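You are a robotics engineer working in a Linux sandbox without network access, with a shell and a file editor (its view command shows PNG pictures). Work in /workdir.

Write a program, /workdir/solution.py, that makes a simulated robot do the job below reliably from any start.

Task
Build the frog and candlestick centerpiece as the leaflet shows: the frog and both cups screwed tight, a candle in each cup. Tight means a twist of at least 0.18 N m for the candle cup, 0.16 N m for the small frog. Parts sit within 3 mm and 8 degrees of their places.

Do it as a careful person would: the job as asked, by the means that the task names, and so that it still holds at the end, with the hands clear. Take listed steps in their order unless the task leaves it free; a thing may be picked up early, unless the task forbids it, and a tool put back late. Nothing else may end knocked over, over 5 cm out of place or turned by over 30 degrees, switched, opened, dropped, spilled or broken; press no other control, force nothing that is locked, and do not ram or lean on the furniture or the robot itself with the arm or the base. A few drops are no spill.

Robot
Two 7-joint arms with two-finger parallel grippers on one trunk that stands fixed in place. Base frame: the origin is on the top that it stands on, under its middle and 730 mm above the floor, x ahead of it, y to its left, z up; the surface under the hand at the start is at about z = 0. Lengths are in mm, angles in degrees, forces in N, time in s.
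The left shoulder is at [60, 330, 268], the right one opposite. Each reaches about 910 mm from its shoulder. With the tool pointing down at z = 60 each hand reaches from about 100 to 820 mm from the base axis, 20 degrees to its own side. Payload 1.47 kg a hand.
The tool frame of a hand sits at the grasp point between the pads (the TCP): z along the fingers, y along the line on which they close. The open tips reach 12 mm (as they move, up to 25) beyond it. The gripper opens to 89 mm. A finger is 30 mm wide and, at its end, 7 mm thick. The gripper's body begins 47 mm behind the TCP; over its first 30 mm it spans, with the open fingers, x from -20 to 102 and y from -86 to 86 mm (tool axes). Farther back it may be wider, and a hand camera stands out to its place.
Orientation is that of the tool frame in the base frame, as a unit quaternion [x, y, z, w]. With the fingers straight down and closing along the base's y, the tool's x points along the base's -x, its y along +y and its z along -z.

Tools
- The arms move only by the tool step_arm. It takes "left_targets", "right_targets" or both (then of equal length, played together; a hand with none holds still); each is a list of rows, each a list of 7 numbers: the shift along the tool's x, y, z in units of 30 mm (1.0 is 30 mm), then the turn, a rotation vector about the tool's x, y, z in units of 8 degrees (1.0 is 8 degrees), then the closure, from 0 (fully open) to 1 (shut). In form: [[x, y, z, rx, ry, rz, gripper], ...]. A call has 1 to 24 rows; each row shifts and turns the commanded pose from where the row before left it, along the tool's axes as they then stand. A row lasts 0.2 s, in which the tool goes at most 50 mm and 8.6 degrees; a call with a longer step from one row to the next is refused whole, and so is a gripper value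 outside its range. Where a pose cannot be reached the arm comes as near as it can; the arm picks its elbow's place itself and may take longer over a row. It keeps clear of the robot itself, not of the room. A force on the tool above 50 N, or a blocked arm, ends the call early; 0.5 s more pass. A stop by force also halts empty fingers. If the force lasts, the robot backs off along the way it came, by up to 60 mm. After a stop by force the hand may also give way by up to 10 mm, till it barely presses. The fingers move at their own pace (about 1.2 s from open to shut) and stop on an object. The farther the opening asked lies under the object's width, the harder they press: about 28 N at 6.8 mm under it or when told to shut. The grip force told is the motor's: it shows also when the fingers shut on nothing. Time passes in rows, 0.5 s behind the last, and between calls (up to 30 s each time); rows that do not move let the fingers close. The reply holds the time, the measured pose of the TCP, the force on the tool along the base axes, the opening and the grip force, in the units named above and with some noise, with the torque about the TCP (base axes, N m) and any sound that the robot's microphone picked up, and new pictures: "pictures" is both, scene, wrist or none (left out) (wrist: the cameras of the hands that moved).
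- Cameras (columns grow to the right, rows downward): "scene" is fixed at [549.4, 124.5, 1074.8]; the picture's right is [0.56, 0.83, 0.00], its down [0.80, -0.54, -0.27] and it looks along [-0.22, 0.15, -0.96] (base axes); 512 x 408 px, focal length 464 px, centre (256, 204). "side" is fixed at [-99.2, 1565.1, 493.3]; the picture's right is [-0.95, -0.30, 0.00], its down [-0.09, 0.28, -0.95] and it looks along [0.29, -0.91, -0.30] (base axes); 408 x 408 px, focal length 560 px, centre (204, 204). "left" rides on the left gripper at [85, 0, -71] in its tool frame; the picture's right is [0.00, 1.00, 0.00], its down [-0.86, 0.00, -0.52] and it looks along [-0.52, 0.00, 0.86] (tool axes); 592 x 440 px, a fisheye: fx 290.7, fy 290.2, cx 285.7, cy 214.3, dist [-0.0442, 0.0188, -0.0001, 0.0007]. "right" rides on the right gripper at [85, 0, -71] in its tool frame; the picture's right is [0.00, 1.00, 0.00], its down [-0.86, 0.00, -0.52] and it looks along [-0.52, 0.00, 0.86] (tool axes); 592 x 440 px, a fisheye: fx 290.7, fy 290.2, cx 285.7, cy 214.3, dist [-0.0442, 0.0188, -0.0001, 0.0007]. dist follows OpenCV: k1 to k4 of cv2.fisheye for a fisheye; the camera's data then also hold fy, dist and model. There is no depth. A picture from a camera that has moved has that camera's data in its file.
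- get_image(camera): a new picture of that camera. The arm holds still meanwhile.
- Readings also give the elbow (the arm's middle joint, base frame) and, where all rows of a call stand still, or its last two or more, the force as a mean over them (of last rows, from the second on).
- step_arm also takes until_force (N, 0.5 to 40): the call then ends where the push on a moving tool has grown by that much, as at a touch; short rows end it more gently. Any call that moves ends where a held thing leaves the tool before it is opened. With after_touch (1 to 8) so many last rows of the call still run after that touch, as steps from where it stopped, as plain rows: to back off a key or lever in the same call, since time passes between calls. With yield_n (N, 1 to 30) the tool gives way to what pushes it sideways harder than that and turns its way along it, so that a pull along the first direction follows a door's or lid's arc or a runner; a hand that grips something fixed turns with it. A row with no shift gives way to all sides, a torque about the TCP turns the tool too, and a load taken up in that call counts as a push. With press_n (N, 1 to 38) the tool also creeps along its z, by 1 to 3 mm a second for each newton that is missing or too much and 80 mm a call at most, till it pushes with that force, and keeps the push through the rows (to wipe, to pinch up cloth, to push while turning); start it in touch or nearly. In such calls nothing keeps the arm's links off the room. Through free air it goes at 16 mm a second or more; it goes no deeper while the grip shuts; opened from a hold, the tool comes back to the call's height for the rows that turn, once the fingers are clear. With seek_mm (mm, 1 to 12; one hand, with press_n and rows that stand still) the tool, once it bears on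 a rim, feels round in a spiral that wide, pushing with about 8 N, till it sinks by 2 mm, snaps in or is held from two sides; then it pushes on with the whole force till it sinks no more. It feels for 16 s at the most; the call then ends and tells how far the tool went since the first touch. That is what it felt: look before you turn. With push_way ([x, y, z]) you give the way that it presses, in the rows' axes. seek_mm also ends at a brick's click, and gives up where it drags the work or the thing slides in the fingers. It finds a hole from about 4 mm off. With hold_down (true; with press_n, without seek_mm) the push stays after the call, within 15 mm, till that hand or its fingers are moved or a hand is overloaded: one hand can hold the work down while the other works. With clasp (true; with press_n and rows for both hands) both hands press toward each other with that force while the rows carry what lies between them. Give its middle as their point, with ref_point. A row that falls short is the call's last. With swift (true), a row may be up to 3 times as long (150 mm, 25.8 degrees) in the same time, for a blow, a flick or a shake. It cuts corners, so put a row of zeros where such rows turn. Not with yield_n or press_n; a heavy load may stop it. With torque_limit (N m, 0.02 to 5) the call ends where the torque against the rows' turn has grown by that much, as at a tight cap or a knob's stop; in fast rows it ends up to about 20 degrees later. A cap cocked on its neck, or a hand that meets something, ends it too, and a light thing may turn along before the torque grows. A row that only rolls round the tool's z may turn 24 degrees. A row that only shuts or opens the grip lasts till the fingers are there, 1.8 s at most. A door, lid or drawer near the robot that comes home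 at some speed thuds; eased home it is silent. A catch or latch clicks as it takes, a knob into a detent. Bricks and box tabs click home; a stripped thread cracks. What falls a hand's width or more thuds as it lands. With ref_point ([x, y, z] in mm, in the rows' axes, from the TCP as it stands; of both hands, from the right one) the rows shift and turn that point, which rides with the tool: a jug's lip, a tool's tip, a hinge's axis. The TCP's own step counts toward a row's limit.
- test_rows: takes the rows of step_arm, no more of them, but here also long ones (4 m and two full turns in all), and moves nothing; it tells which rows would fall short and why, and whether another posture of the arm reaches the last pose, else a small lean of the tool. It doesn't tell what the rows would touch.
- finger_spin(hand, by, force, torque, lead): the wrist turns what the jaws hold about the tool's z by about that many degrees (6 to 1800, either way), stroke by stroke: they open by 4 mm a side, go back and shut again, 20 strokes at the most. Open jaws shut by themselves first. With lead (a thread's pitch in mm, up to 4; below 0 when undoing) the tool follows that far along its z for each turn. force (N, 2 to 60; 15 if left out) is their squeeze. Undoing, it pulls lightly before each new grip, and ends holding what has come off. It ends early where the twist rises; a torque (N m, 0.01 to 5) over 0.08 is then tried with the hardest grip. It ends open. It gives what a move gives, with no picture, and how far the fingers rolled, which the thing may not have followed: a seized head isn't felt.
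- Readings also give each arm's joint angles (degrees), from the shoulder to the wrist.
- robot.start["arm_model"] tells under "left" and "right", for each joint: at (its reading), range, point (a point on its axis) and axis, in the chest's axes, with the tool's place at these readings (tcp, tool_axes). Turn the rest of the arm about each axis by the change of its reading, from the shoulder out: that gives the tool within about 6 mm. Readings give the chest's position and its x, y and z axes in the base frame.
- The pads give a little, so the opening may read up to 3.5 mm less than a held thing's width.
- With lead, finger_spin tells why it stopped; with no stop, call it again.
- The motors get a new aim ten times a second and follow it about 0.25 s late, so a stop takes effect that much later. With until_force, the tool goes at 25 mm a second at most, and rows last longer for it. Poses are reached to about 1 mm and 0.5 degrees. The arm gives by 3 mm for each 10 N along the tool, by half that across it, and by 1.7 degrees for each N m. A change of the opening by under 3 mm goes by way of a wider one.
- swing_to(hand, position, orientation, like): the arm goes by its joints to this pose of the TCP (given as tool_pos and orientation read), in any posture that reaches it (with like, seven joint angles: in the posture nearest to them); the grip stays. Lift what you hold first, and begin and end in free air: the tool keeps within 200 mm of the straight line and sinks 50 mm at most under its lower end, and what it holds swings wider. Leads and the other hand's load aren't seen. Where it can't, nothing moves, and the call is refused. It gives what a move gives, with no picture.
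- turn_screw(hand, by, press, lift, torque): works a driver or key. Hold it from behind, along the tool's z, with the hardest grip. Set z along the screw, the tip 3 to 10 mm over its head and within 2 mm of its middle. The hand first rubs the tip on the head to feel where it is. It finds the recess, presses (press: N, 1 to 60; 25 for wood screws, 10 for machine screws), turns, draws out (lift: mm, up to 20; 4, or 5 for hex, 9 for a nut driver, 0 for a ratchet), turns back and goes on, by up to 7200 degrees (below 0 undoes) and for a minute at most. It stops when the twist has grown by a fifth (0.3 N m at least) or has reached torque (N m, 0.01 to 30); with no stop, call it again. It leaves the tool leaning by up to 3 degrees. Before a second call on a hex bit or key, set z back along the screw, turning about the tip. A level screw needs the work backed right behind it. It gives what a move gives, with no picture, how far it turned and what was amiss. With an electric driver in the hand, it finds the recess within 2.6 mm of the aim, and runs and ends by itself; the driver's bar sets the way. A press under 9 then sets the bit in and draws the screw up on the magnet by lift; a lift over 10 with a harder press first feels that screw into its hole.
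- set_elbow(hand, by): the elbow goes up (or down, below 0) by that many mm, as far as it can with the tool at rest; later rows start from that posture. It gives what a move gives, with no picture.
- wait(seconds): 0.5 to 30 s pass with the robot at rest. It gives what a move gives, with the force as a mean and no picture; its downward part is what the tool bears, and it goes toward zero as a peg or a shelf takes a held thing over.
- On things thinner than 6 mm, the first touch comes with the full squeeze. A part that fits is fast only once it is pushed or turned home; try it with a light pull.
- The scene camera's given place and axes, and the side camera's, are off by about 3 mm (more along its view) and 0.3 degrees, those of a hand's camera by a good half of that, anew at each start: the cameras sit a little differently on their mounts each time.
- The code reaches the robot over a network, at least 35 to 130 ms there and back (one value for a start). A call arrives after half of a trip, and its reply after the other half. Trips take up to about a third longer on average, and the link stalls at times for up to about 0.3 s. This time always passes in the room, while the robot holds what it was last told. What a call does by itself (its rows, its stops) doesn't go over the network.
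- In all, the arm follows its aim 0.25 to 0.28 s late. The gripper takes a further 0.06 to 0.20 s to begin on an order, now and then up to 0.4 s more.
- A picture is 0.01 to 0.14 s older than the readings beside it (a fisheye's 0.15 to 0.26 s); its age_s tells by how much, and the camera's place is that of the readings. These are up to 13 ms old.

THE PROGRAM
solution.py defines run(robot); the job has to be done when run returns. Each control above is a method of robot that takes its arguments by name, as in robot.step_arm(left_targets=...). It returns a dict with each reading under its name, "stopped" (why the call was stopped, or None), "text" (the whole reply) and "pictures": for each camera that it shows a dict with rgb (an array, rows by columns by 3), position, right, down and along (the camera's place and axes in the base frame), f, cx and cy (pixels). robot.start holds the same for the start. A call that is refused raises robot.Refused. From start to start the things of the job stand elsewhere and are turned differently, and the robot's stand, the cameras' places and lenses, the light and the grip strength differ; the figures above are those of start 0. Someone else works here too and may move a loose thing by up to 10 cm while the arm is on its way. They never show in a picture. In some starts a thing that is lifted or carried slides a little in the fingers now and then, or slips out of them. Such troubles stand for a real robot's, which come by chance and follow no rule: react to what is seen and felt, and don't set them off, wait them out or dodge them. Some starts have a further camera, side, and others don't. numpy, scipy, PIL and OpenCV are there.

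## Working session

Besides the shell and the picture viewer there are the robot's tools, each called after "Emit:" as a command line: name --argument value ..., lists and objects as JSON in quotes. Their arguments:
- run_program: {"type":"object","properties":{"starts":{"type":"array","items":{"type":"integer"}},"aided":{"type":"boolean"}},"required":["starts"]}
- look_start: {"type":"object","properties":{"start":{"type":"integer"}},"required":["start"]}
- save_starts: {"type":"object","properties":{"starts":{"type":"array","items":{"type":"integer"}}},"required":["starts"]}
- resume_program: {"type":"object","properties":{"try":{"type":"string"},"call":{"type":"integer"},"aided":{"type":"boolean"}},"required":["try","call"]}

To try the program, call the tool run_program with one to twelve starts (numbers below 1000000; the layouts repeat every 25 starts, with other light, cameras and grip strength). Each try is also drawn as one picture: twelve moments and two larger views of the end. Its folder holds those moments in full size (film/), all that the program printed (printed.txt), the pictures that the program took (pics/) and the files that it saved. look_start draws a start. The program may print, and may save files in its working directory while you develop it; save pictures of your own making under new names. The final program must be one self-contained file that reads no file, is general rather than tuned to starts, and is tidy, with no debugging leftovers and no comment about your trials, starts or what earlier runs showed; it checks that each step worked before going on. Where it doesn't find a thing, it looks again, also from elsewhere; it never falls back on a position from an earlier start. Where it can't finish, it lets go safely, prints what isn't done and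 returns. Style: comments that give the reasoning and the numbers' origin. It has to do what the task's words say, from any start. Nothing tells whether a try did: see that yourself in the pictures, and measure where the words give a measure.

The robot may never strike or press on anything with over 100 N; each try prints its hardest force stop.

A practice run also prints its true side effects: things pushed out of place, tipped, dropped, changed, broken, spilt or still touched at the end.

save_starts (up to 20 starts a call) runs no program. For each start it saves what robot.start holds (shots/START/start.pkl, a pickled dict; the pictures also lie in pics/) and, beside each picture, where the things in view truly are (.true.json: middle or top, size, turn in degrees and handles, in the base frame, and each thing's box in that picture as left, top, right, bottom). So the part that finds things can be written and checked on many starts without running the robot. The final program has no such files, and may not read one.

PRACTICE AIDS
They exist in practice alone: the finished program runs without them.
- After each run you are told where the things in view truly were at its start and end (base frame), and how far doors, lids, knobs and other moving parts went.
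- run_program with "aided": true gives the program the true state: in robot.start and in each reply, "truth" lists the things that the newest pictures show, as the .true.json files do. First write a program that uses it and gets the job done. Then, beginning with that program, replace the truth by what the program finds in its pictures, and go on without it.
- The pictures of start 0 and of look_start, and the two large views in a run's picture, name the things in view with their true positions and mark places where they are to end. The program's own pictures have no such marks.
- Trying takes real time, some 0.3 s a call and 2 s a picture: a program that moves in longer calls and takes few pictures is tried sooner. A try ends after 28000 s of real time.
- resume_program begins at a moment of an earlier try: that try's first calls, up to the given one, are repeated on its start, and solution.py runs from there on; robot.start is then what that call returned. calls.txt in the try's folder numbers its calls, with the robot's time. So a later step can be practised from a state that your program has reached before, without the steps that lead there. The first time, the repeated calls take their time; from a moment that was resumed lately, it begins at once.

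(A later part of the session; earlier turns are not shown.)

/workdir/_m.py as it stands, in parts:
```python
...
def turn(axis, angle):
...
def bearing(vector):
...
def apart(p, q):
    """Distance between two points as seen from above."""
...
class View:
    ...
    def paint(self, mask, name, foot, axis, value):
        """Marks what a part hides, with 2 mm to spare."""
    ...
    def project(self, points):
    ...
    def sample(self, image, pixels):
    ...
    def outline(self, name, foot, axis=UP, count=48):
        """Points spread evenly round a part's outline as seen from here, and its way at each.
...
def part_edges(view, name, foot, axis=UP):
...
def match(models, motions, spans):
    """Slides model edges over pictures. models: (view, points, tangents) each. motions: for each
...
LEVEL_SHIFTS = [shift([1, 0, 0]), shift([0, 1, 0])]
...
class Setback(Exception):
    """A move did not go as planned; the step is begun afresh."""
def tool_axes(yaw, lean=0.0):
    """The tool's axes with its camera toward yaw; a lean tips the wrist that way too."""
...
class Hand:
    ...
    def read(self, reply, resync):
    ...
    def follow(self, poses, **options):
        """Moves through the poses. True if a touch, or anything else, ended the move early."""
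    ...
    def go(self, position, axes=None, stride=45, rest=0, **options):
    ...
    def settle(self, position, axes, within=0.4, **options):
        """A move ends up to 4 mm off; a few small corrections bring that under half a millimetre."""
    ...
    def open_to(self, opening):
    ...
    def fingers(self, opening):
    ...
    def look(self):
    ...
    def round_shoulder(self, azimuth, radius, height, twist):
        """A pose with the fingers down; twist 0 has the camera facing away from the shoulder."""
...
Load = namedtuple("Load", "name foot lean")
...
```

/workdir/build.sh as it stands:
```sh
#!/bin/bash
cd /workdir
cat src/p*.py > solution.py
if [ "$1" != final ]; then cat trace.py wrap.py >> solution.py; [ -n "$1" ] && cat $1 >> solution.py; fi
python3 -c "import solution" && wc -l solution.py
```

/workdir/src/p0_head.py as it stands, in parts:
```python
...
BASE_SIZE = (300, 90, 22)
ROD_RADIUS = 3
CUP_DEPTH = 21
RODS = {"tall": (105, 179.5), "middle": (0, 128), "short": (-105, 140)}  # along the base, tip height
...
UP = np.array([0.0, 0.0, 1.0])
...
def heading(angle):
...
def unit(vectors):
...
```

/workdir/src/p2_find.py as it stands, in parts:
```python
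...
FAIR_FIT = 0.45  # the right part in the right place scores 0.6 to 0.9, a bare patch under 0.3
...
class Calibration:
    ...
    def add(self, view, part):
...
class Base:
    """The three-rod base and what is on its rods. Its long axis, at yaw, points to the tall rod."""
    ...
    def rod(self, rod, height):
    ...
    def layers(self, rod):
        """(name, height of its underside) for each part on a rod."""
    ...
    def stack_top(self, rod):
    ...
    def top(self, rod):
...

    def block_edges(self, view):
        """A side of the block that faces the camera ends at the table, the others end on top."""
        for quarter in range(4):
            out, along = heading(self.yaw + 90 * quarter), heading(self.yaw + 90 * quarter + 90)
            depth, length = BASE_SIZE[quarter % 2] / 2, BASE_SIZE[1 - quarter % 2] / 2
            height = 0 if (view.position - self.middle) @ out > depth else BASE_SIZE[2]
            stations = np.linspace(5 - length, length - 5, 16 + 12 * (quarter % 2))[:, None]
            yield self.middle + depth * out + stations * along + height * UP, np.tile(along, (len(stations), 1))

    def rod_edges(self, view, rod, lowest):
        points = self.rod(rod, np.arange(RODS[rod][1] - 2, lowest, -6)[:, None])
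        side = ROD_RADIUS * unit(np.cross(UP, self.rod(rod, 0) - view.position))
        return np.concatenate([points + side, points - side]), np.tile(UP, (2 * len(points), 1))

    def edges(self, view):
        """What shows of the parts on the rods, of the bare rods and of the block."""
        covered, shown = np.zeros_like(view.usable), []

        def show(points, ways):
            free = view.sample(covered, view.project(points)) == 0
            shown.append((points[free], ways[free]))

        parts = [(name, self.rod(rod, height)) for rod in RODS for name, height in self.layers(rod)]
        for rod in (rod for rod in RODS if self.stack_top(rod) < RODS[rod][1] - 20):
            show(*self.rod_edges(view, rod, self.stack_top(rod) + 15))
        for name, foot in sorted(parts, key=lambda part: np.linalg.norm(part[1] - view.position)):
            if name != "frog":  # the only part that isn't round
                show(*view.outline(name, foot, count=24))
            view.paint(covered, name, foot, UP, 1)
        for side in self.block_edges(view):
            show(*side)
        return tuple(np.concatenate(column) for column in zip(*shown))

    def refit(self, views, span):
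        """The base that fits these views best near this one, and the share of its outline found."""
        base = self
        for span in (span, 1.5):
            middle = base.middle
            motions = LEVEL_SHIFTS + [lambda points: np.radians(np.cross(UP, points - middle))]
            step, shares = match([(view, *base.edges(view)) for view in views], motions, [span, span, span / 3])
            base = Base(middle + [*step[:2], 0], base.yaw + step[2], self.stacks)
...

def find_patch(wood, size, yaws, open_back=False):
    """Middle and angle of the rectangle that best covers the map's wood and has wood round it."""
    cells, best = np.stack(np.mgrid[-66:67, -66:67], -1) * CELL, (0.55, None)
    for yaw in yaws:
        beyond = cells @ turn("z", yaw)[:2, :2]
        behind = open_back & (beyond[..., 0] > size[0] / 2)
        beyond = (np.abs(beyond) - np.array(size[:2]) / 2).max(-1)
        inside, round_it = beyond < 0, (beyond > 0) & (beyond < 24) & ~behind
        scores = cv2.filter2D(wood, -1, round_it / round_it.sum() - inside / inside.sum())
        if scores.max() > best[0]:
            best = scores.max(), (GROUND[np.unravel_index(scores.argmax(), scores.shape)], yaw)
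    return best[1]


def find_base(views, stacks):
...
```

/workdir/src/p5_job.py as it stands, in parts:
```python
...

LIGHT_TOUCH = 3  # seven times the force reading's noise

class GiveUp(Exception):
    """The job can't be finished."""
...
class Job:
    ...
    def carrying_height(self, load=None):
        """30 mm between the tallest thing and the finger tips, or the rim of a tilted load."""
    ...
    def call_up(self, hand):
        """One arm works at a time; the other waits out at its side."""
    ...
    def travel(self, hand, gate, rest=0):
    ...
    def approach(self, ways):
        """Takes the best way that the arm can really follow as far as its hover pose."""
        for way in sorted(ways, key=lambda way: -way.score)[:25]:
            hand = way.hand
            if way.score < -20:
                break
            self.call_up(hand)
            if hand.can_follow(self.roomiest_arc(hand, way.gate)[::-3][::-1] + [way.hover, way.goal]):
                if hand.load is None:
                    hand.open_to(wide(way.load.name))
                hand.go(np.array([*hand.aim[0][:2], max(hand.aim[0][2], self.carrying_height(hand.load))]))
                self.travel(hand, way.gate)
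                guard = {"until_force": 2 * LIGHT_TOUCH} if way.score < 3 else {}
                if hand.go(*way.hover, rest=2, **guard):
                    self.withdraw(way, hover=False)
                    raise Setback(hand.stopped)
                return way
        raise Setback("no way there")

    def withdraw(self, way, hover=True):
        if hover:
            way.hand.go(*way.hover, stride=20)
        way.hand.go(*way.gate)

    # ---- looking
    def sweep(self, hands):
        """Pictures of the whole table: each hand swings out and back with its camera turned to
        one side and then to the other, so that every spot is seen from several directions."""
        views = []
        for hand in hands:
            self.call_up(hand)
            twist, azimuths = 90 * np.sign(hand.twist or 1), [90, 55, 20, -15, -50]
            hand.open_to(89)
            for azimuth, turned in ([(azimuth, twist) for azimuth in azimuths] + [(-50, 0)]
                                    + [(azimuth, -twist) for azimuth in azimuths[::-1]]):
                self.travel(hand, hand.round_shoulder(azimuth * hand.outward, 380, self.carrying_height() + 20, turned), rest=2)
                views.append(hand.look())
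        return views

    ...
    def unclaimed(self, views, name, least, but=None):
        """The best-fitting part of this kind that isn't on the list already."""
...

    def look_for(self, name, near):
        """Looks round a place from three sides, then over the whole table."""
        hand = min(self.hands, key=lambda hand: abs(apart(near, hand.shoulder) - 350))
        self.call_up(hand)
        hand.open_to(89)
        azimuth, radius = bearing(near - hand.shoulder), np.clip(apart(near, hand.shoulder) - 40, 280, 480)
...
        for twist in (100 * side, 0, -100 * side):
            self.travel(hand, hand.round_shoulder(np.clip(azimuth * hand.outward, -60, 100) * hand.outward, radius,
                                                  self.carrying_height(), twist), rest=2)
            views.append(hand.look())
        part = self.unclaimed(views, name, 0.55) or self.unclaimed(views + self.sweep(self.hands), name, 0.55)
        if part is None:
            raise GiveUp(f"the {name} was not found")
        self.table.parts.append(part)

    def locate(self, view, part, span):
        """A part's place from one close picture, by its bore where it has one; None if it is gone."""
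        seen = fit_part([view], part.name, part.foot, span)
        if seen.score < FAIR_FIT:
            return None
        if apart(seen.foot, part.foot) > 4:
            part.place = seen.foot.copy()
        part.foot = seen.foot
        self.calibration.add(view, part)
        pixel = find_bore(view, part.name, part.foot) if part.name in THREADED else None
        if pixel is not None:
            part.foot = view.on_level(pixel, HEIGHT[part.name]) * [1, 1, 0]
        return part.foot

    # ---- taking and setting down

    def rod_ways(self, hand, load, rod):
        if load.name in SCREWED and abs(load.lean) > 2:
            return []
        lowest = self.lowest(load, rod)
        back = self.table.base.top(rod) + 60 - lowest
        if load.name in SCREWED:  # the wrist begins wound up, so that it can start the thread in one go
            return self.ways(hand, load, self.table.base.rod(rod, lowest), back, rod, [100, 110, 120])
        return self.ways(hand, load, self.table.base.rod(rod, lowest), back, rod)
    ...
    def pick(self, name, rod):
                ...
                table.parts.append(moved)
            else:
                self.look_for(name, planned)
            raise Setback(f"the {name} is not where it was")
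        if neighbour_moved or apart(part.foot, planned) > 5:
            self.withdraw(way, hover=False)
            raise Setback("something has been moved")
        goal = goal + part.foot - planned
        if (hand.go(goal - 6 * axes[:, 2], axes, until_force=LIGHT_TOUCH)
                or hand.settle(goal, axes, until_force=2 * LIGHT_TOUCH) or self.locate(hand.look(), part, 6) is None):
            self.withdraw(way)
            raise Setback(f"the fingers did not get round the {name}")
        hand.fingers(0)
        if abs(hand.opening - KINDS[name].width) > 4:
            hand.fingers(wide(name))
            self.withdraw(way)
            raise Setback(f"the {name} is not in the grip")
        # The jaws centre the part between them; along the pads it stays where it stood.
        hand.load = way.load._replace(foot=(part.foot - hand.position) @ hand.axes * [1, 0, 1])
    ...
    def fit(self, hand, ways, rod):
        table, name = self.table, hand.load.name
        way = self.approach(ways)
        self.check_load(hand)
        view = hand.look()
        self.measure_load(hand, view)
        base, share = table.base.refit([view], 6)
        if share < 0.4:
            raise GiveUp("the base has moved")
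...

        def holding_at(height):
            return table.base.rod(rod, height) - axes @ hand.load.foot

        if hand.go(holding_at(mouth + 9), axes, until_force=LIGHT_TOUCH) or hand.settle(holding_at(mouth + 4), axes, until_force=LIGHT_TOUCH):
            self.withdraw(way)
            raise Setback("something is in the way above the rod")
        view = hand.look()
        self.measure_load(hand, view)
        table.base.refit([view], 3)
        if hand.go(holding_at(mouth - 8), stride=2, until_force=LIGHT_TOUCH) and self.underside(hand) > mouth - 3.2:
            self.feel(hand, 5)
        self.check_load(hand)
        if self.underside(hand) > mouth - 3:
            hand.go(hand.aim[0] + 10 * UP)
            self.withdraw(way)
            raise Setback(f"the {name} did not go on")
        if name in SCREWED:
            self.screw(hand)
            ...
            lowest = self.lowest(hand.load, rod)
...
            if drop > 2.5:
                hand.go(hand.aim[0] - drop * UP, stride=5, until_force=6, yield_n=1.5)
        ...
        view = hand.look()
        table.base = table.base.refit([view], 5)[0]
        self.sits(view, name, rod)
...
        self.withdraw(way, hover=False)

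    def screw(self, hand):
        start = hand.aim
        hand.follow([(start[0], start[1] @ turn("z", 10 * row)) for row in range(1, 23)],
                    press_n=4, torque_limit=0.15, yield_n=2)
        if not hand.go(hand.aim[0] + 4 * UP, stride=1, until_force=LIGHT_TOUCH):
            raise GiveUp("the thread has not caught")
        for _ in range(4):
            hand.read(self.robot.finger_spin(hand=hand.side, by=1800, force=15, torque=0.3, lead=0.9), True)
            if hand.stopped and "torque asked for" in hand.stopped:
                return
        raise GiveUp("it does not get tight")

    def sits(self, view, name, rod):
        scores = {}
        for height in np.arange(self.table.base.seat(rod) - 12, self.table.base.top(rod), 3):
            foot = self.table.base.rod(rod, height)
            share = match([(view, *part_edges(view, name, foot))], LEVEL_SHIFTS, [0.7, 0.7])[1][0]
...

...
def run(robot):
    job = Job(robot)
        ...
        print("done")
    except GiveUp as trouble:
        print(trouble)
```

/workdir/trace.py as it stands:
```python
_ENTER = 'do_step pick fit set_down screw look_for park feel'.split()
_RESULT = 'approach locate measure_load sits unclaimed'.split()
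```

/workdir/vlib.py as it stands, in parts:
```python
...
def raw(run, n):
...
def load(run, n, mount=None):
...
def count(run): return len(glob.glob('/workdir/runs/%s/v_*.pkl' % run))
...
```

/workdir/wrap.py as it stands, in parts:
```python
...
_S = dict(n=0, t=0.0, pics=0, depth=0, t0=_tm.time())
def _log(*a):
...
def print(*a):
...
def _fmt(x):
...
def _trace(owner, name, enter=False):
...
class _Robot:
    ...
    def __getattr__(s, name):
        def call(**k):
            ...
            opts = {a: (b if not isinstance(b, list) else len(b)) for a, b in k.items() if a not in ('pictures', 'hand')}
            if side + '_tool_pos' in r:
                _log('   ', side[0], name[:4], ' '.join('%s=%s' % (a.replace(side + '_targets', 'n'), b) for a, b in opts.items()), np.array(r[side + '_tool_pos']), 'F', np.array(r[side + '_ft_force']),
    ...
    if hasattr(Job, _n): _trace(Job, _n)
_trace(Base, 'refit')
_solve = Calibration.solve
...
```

```bash
cd /workdir && python3 - <<'E'
p='src/p2_find.py'; s=open(p).read()
a=s.index("    def block_edges"); b=s.index("def find_patch")
s=s[:a]+'''    def block_edges(self, view):
        """A side of the block that faces the camera ends at the table, the others end on top.
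        Blur makes the dark block look 1 mm smaller all round."""
        points, ways = [], []
        for quarter in range(4):
            out, along = heading(self.yaw + 90 * quarter), heading(self.yaw + 90 * quarter + 90)
            depth, length = BASE_SIZE[quarter % 2] / 2 - 1, BASE_SIZE[1 - quarter % 2] / 2 - 5
            height = 0 if (view.position - self.middle) @ out > depth else BASE_SIZE[2]
            for at in np.linspace(-length, length, 16 + 12 * (quarter % 2)):
                points.append(self.middle + depth * out + at * along + height * UP)
                ways.append(along)
        return np.array(points), np.array(ways)

    def rod_edges(self, view, rod, lowest):
        points = self.rod(rod, np.arange(RODS[rod][1] - 2, lowest, -6)[:, None])
        side = ROD_RADIUS * unit(np.cross(UP, self.rod(rod, 0) - view.position))
        return np.concatenate([points + side, points - side]), np.tile(UP, (2 * len(points), 1))

    def models(self, view):
        """Two sets of edges for match: what shows of the block, and of the rods and their parts."""
        covered = np.zeros_like(view.usable)

        def showing(points, ways):
            free = view.sample(covered, view.project(points)) == 0
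            return points[free], ways[free]

        above = [self.rod_edges(view, rod, self.stack_top(rod) + 15) for rod in RODS]
        parts = [(name, self.rod(rod, height)) for rod in RODS for name, height in self.layers(rod)]
        for name, foot in sorted(parts, key=lambda part: np.linalg.norm(part[1] - view.position)):
            if name != "frog":  # the only part that isn't round
                above.append(showing(*view.outline(name, foot, count=24)))
            view.paint(covered, name, foot, UP, 1)
        return [(view, *showing(*self.block_edges(view))), (view, *map(np.concatenate, zip(*above)))]

    def refit(self, views, span):
        """The base that fits these views best near this one, and how well. A shift along the block
        keeps its long sides in place, so the worse of the two sets of edges counts double."""
        base = self
        for span in (span, 1.5):
            middle = base.middle
            motions = LEVEL_SHIFTS + [lambda points: np.radians(np.cross(UP, points - middle))]
            step, shares = match([model for view in views for model in base.models(view)], motions, [span, span, span / 3])
            base = Base(middle + [*step[:2], 0], base.yaw + step[2], self.stacks)
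        self.dbg = shares
        return base, (np.sort(shares.reshape(-1, 2)) @ [2 / 3, 1 / 3]).max()


'''+s[b:]
open(p,'w').write(s)
E
sed -i 's/^ROD_RADIUS = 3/ROD_RADIUS = 2.7/' src/p0_head.py
cat > t_refit.py <<'E'
from vlib import *
import sys,time
R=[];W=[]
for run in sys.argv[1:]:
    for n in range(24,count(run)+1):
        d=raw(run,n)
        if d['by']!='fit': continue
        v=load(run,n); b=Base(*d['base'],d['stacks'])
        if d['load']:
            l=M.Load(*d['load']); v.paint(v.usable,l.name,v.tcp+v.tool@l.foot,v.tool@tool_axes(0,l.lean).T@UP,0)
        else: continue
        r=b.refit([v],6)[0]; r2,sh=r.refit([v],3); R.append([sh,*r.dbg])
        ws=[]
        for al,ac,dy in ((25,20,0),(0,0,8),(14,0,0),(-14,0,0),(40,0,0),(-50,0,0),(100,0,0),(-100,0,0),(0,14,0)):
            w=Base(r.middle+al*heading(r.yaw)+ac*heading(r.yaw+90),r.yaw+dy,b.stacks); f,s=w.refit([v],6); ws.append(s)
        W.append(ws)
        if sh<0.48 or max(ws)>0.38: print(run,n,l.name,np.round(R[-1],2),np.round(ws,2))
print(np.round(np.percentile(R,[0,5,50,100],axis=0),2)); print(np.round(np.percentile(W,[50,95,100],axis=0),2))
E
python3 t_refit.py 020_start0 020_start1
```

```text
020_start0 32 tapered stem [0.65 0.75 0.6 ] [0.11 0.18 0.33 0.38 0.21 0.19 0.31 0.33 0.32]
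020_start0 42 finial ball [0.48 0.75 0.34] [0.15 0.24 0.3  0.34 0.24 0.21 0.24 0.21 0.25]
020_start0 47 frog [0.75 0.78 0.74] [0.09 0.28 0.47 0.4  0.31 0.25 0.22 0.24 0.21]
020_start0 51 round foot [0.63 0.94 0.47] [0.12 0.27 0.32 0.43 0.31 0.28 0.21 0.23 0.32]
020_start0 52 round foot [0.61 0.81 0.52] [0.09 0.26 0.32 0.4  0.27 0.26 0.19 0.22 0.33]
020_start0 56 ball bead [0.71 0.85 0.63] [0.13 0.27 0.32 0.41 0.25 0.25 0.22 0.24 0.32]
020_start0 57 ball bead [0.65 0.75 0.61] [0.08 0.27 0.29 0.42 0.23 0.24 0.2  0.24 0.32]
020_start0 61 vase spindle [0.67 0.82 0.59] [0.09 0.32 0.34 0.4  0.24 0.27 0.24 0.24 0.29]
020_start0 62 vase spindle [0.64 0.72 0.61] [0.11 0.25 0.3  0.4  0.21 0.25 0.2  0.25 0.31]
020_start0 66 spacer ring [0.68 0.85 0.6 ] [0.12 0.34 0.31 0.39 0.22 0.23 0.23 0.22 0.3 ]
020_start0 71 spool spindle [0.66 0.84 0.57] [0.14 0.31 0.31 0.38 0.22 0.23 0.21 0.26 0.29]
020_start0 76 drip pan [0.67 0.84 0.58] [0.14 0.24 0.31 0.39 0.22 0.24 0.21 0.24 0.26]
020_start0 108 candle cup [0.71 0.75 0.7 ] [0.12 0.13 0.42 0.33 0.4  0.26 0.34 0.3  0.16]
020_start0 109 candle cup [0.66 0.74 0.63] [0.12 0.16 0.4  0.29 0.33 0.28 0.31 0.41 0.1 ]
020_start0 113 candle [0.57 0.68 0.51] [0.14 0.17 0.27 0.25 0.23 0.21 0.23 0.19 0.39]
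020_start0 119 candle [0.64 0.71 0.6 ] [0.12 0.17 0.28 0.38 0.24 0.27 0.23 0.23 0.25]
020_start1 61 ball bead [0.68 0.79 0.62] [0.09 0.34 0.25 0.28 0.16 0.2  0.21 0.24 0.43]
020_start1 86 round foot [0.65 0.92 0.52] [0.08 0.25 0.42 0.35 0.28 0.27 0.25 0.18 0.25]
020_start1 87 round foot [0.69 0.89 0.59] [0.08 0.27 0.42 0.38 0.27 0.25 0.3  0.17 0.18]
020_start1 96 ball bead [0.64 0.91 0.51] [0.13 0.14 0.38 0.33 0.32 0.25 0.3  0.25 0.18]
020_start1 102 drip pan [0.7  0.85 0.63] [0.11 0.23 0.31 0.26 0.26 0.21 0.39 0.23 0.16]
[[0.48 0.58 0.34]
 [0.53 0.62 0.43]
 [0.64 0.77 0.57]
 [0.75 0.94 0.74]]
[[0.11 0.23 0.31 0.31 0.23 0.21 0.24 0.24 0.25]
 [0.15 0.31 0.41 0.4  0.31 0.28 0.32 0.31 0.34]
 [0.17 0.34 0.47 0.43 0.4  0.29 0.39 0.41 0.43]]
```

```bash
cd /workdir && python3 - <<'E'
p='src/p2_find.py'; s=open(p).read()
s=s.replace("        self.dbg = shares\n","")
open(p,'w').write(s)
p='src/p5_job.py'; s=open(p).read()
s=s.replace('''            hand.open_to(89)
            for azimuth, turned in''','''            if hand.load is None:
                hand.open_to(89)
            for azimuth, turned in''')
a=s.index("    def look_for"); b=s.index("    def locate")
s=s[:a]+'''    def look_round(self, near):
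        """Pictures of a place from three sides."""
        hand = min(self.hands, key=lambda hand: abs(apart(near, hand.shoulder) - 350))
        self.call_up(hand)
        if hand.load is None:
            hand.open_to(89)
        azimuth = np.clip(bearing(near - hand.shoulder) * hand.outward, -60, 100) * hand.outward
        radius = np.clip(apart(near, hand.shoulder) - 40, 280, 480)
        views, side = [], np.sign(hand.twist or 1)
        for twist in (100 * side, 0, -100 * side):
            self.travel(hand, hand.round_shoulder(azimuth, radius, self.carrying_height(hand.load), twist), rest=2)
            views.append(hand.look())
        return views

    def look_for(self, name, near):
        views = self.look_round(near)
        part = self.unclaimed(views, name, 0.55) or self.unclaimed(views + self.sweep(self.hands), name, 0.55)
        if part is None:
            raise GiveUp(f"the {name} was not found")
        self.table.parts.append(part)

    def track_base(self, view):
        """Screwing and feeling push the base about a little. False if it is gone."""
        base = self.table.base
        fits = [base.refit([view], 6)]
        if fits[0][1] < 0.55:
            fits += [Base(base.middle + along * heading(base.yaw), base.yaw + turned, base.stacks).refit([view], 6)
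                     for along in (-12, 0, 12) for turned in range(-16, 17, 4)]
        fit, score = max(fits, key=lambda fit: fit[1])
        if score > FAIR_FIT:
            self.table.base = fit
        return score > FAIR_FIT

    def look_for_base(self):
        old = self.table.base
        views = self.look_round(old.middle)
        base = find_base(views, old.stacks) or find_base(views + self.sweep(self.hands), old.stacks)
        if base is None:
            raise GiveUp("the base was not found")
        self.table.base = base

'''+s[b:]
s=s.replace('''        if (hand.go(goal - 6 * axes[:, 2], axes, until_force=LIGHT_TOUCH)
                or hand.settle(goal, axes, until_force=2 * LIGHT_TOUCH) or self.locate(hand.look(), part, 6) is None):
''','''        if (hand.go(goal - 6 * axes[:, 2], axes, until_force=LIGHT_TOUCH)
                or hand.settle(goal, axes, 0.7, until_force=2 * LIGHT_TOUCH) or not self.still_there(hand.look(), part)):
''')
s=s.replace('''    # ---- taking and setting down
''','''    def still_there(self, view, part):
        """In the hand's shade colours are unsure. 40 % or more of a part's edge shows, under 5 % without it."""
        self.calibration.add(view, part)
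        return match([(view, *part_edges(view, part.name, part.foot))], LEVEL_SHIFTS, [4, 4])[1][0] > 0.22

    # ---- taking and setting down
''')
s=s.replace('''        base, share = table.base.refit([view], 6)
        if share < 0.4:
            raise GiveUp("the base has moved")
        table.base, axes, mouth = base, way.goal[1], table.base.top(rod)
''','''        if not self.track_base(view):
            self.withdraw(way, hover=False)
            self.look_for_base()
            raise Setback("the base is not where it was")
        axes, mouth = way.goal[1], table.base.top(rod)
''')
s=s.replace('''        table.base.refit([view], 3)
''','''        if not self.track_base(view):
            self.withdraw(way)
            raise Setback("the base is not where it was")
        if apart(holding_at(0), hand.position) > 1.5:
            hand.settle(holding_at(mouth + 4), axes, until_force=LIGHT_TOUCH)
''')
s=s.replace('''        table.base = table.base.refit([view], 5)[0]
        self.sits(view, name, rod)
        table.base.stacks[rod].append(name)
''','''        self.sits(view, name, rod)
        table.base.stacks[rod].append(name)
        self.track_base(view)
''')
s=s.replace("torque=0.3, lead=0.9","torque=TIGHT[hand.load.name] + 0.08, lead=0.9")
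s=s.replace("LIGHT_TOUCH = 3 ",'TIGHT = {"frog": 0.16, "candle cup": 0.18}  # N m, from the task\nLIGHT_TOUCH = 3 ')
s=s.replace('''    except GiveUp as trouble:''','''    except (GiveUp, Setback) as trouble:''')
open(p,'w').write(s)
p='wrap.py'; s=open(p).read()
s=s.replace("_trace(Base, 'refit')","""_tb0 = Job.track_base
def _tb1(s, v):
    r = _tb0(s, v); _log('  = track', _fmt(v), r, _fmt(s.table.base), '%.2f' % s.table.base.refit([v], 1)[1], _truth(('three-rod base',))); return r
Job.track_base = _tb1
def _truth(names, near=None):
    return ['%s %s yaw %s tilt %s' % (t['name'], t['centre'], t.get('yaw'), t.get('tilt')) for t in (_S.get('truth') or []) if t['name'] in names and (near is None or apart(t['centre'], near) < 40)]
_ml0 = Job.measure_load
def _ml1(s, hand, v):
    for t in _S.get('truth') or []:
        if t['name'].endswith(hand.load.name) and np.linalg.norm(t['centre'] - hand.position) < 60:
            up = v.tool @ tool_axes(0, hand.load.lean).T @ UP
            _log('  TRUE in hand', t['name'], (np.array(t['centre']) - v.tcp - up * t['size'][2] / 2) @ v.tool - hand.load.foot, 'tilt', t.get('tilt'))
    return _ml0(s, hand, v)
Job.measure_load = _ml1""")
open(p,'w').write(s)
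E
echo "_ENTER = 'do_step pick fit set_down screw look_for look_for_base feel'.split()
_RESULT = 'approach locate measure_load sits unclaimed still_there'.split()" > trace.py
cat > exp_torque.py <<'E'
_sc0 = Job.screw
def _sc1(s, hand):
    _sc0(s, hand)
    if hand.load.name == 'frog' or len(s.table.base.stacks['short']) == 5 or 'candle cup' in s.table.base.stacks['tall']:
        hand.go(hand.aim[0], hand.aim[1] @ turn('z', -8)) if hand.twist < -160 else None
        hand.fingers(0)
        for k in range(6):
            if hand.follow([(hand.aim[0], hand.aim[1] @ turn('z', 0.4 * j)) for j in (1, 2, 3)], torque_limit=0.3 if k < 5 else 1): break
            _log('  yaw %.2f' % bearing(hand.axes[:, 0]))
Job.screw = _sc1
E
grep -n "def fit" -A45 src/p5_job.py | sed -n 1,60p; ./build.sh
```

```text
337:    def fit(self, hand, ways, rod):
338-        table, name = self.table, hand.load.name
339-        way = self.approach(ways)
340-        self.check_load(hand)
341-        view = hand.look()
342-        self.measure_load(hand, view)
343-        if not self.track_base(view):
344-            self.withdraw(way, hover=False)
345-            self.look_for_base()
346-            raise Setback("the base is not where it was")
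347-        axes, mouth = way.goal[1], table.base.top(rod)
348-
349-        def holding_at(height):
350-            return table.base.rod(rod, height) - axes @ hand.load.foot
351-
352-        if hand.go(holding_at(mouth + 9), axes, until_force=LIGHT_TOUCH) or hand.settle(holding_at(mouth + 4), axes, until_force=LIGHT_TOUCH):
353-            self.withdraw(way)
354-            raise Setback("something is in the way above the rod")
355-        view = hand.look()
356-        self.measure_load(hand, view)
357-        if not self.track_base(view):
358-            self.withdraw(way)
359-            raise Setback("the base is not where it was")
360-        if apart(holding_at(0), hand.position) > 1.5:
361-            hand.settle(holding_at(mouth + 4), axes, until_force=LIGHT_TOUCH)
362-        if hand.go(holding_at(mouth - 8), stride=2, until_force=LIGHT_TOUCH) and self.underside(hand) > mouth - 3.2:
363-            self.feel(hand, 5)
364-        self.check_load(hand)
365-        if self.underside(hand) > mouth - 3:
366-            hand.go(hand.aim[0] + 10 * UP)
367-            self.withdraw(way)
368-            raise Setback(f"the {name} did not go on")
369-        if name in SCREWED:
370-            self.screw(hand)
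371-        else:
372-            lowest = self.lowest(hand.load, rod)
373-            drop = self.underside(hand) - lowest + 2 * (lowest == table.base.seat(rod))
374-            if drop > 2.5:
375-                hand.go(hand.aim[0] - drop * UP, stride=5, until_force=6, yield_n=1.5)
376-        hand.load = None
377-        hand.fingers(wide(name))
378-        hand.go(np.array([*hand.aim[0][:2], way.hover[0][2]]), stride=20, rest=2)
379-        view = hand.look()
380-        self.sits(view, name, rod)
381-        table.base.stacks[rod].append(name)
382-        self.track_base(view)
1332 solution.py
```

```bash
cd /workdir && python3 - <<'E'
p='src/p5_job.py'; s=open(p).read()
s=s.replace('''        if hover:
            way.hand.go(*way.hover, stride=20)
        way.hand.go(*way.gate)
''','''        hand = way.hand
        if hover:
            hand.go(way.hover[0], stride=20)
        hand.go(way.gate[0], tool_axes(bearing(hand.aim[1][:, 0])))
''')
a=s.index("    def screw"); b=s.index("    def sits")
s=s[:a]+'''    def screw(self, hand):
        start = hand.aim
        hand.follow([(start[0], start[1] @ turn("z", 10 * row)) for row in range(1, 23)],
                    press_n=4, torque_limit=0.15, yield_n=2)
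        if not hand.go(hand.aim[0] + 4 * UP, stride=1, until_force=LIGHT_TOUCH):
            return False
        for _ in range(4):
            hand.read(self.robot.finger_spin(hand=hand.side, by=1800, force=15, torque=TIGHT[hand.load.name] + 0.08, lead=0.9), True)
            hand.open_to(hand.opening)
            if hand.stopped and "torque asked for" in hand.stopped:
                if hand.twist < -120:
                    hand.go(hand.aim[0], hand.aim[1] @ turn("z", -50))
                return True
        raise GiveUp("it does not get tight")

'''+s[b:]
s=s.replace('''            self.screw(hand)
''','''            if not self.screw(hand):
                self.withdraw(way)
                raise Setback("the thread has not caught")
''')
open(p,'w').write(s)
E
cat > exp_torque.py <<'E'
_sc0 = Job.screw
def _sc1(s, hand):
    r = _sc0(s, hand)
    if r and not s.table.base.stacks['tall'][-1:] == ['candle cup']:
        hand.fingers(0); _log('  yaw %.2f' % bearing(hand.axes[:, 0]))
        for k in range(8):
            hand.follow([(hand.aim[0], hand.aim[1] @ turn('z', 0.5 * j)) for j in (1, 2, 2, 2)])
            _log('  yaw %.2f' % bearing(hand.axes[:, 0]))
            if abs(_S['tq']) > 0.33: break
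    return r
Job.screw = _sc1
E
sed -i "s/            if side + '_tool_pos' in r:/            _S['tq'] = r[side + '_torque'][2]\n            if side + '_tool_pos' in r:/" wrap.py; ./build.sh exp_torque.py
```

```text
1350 solution.py
```

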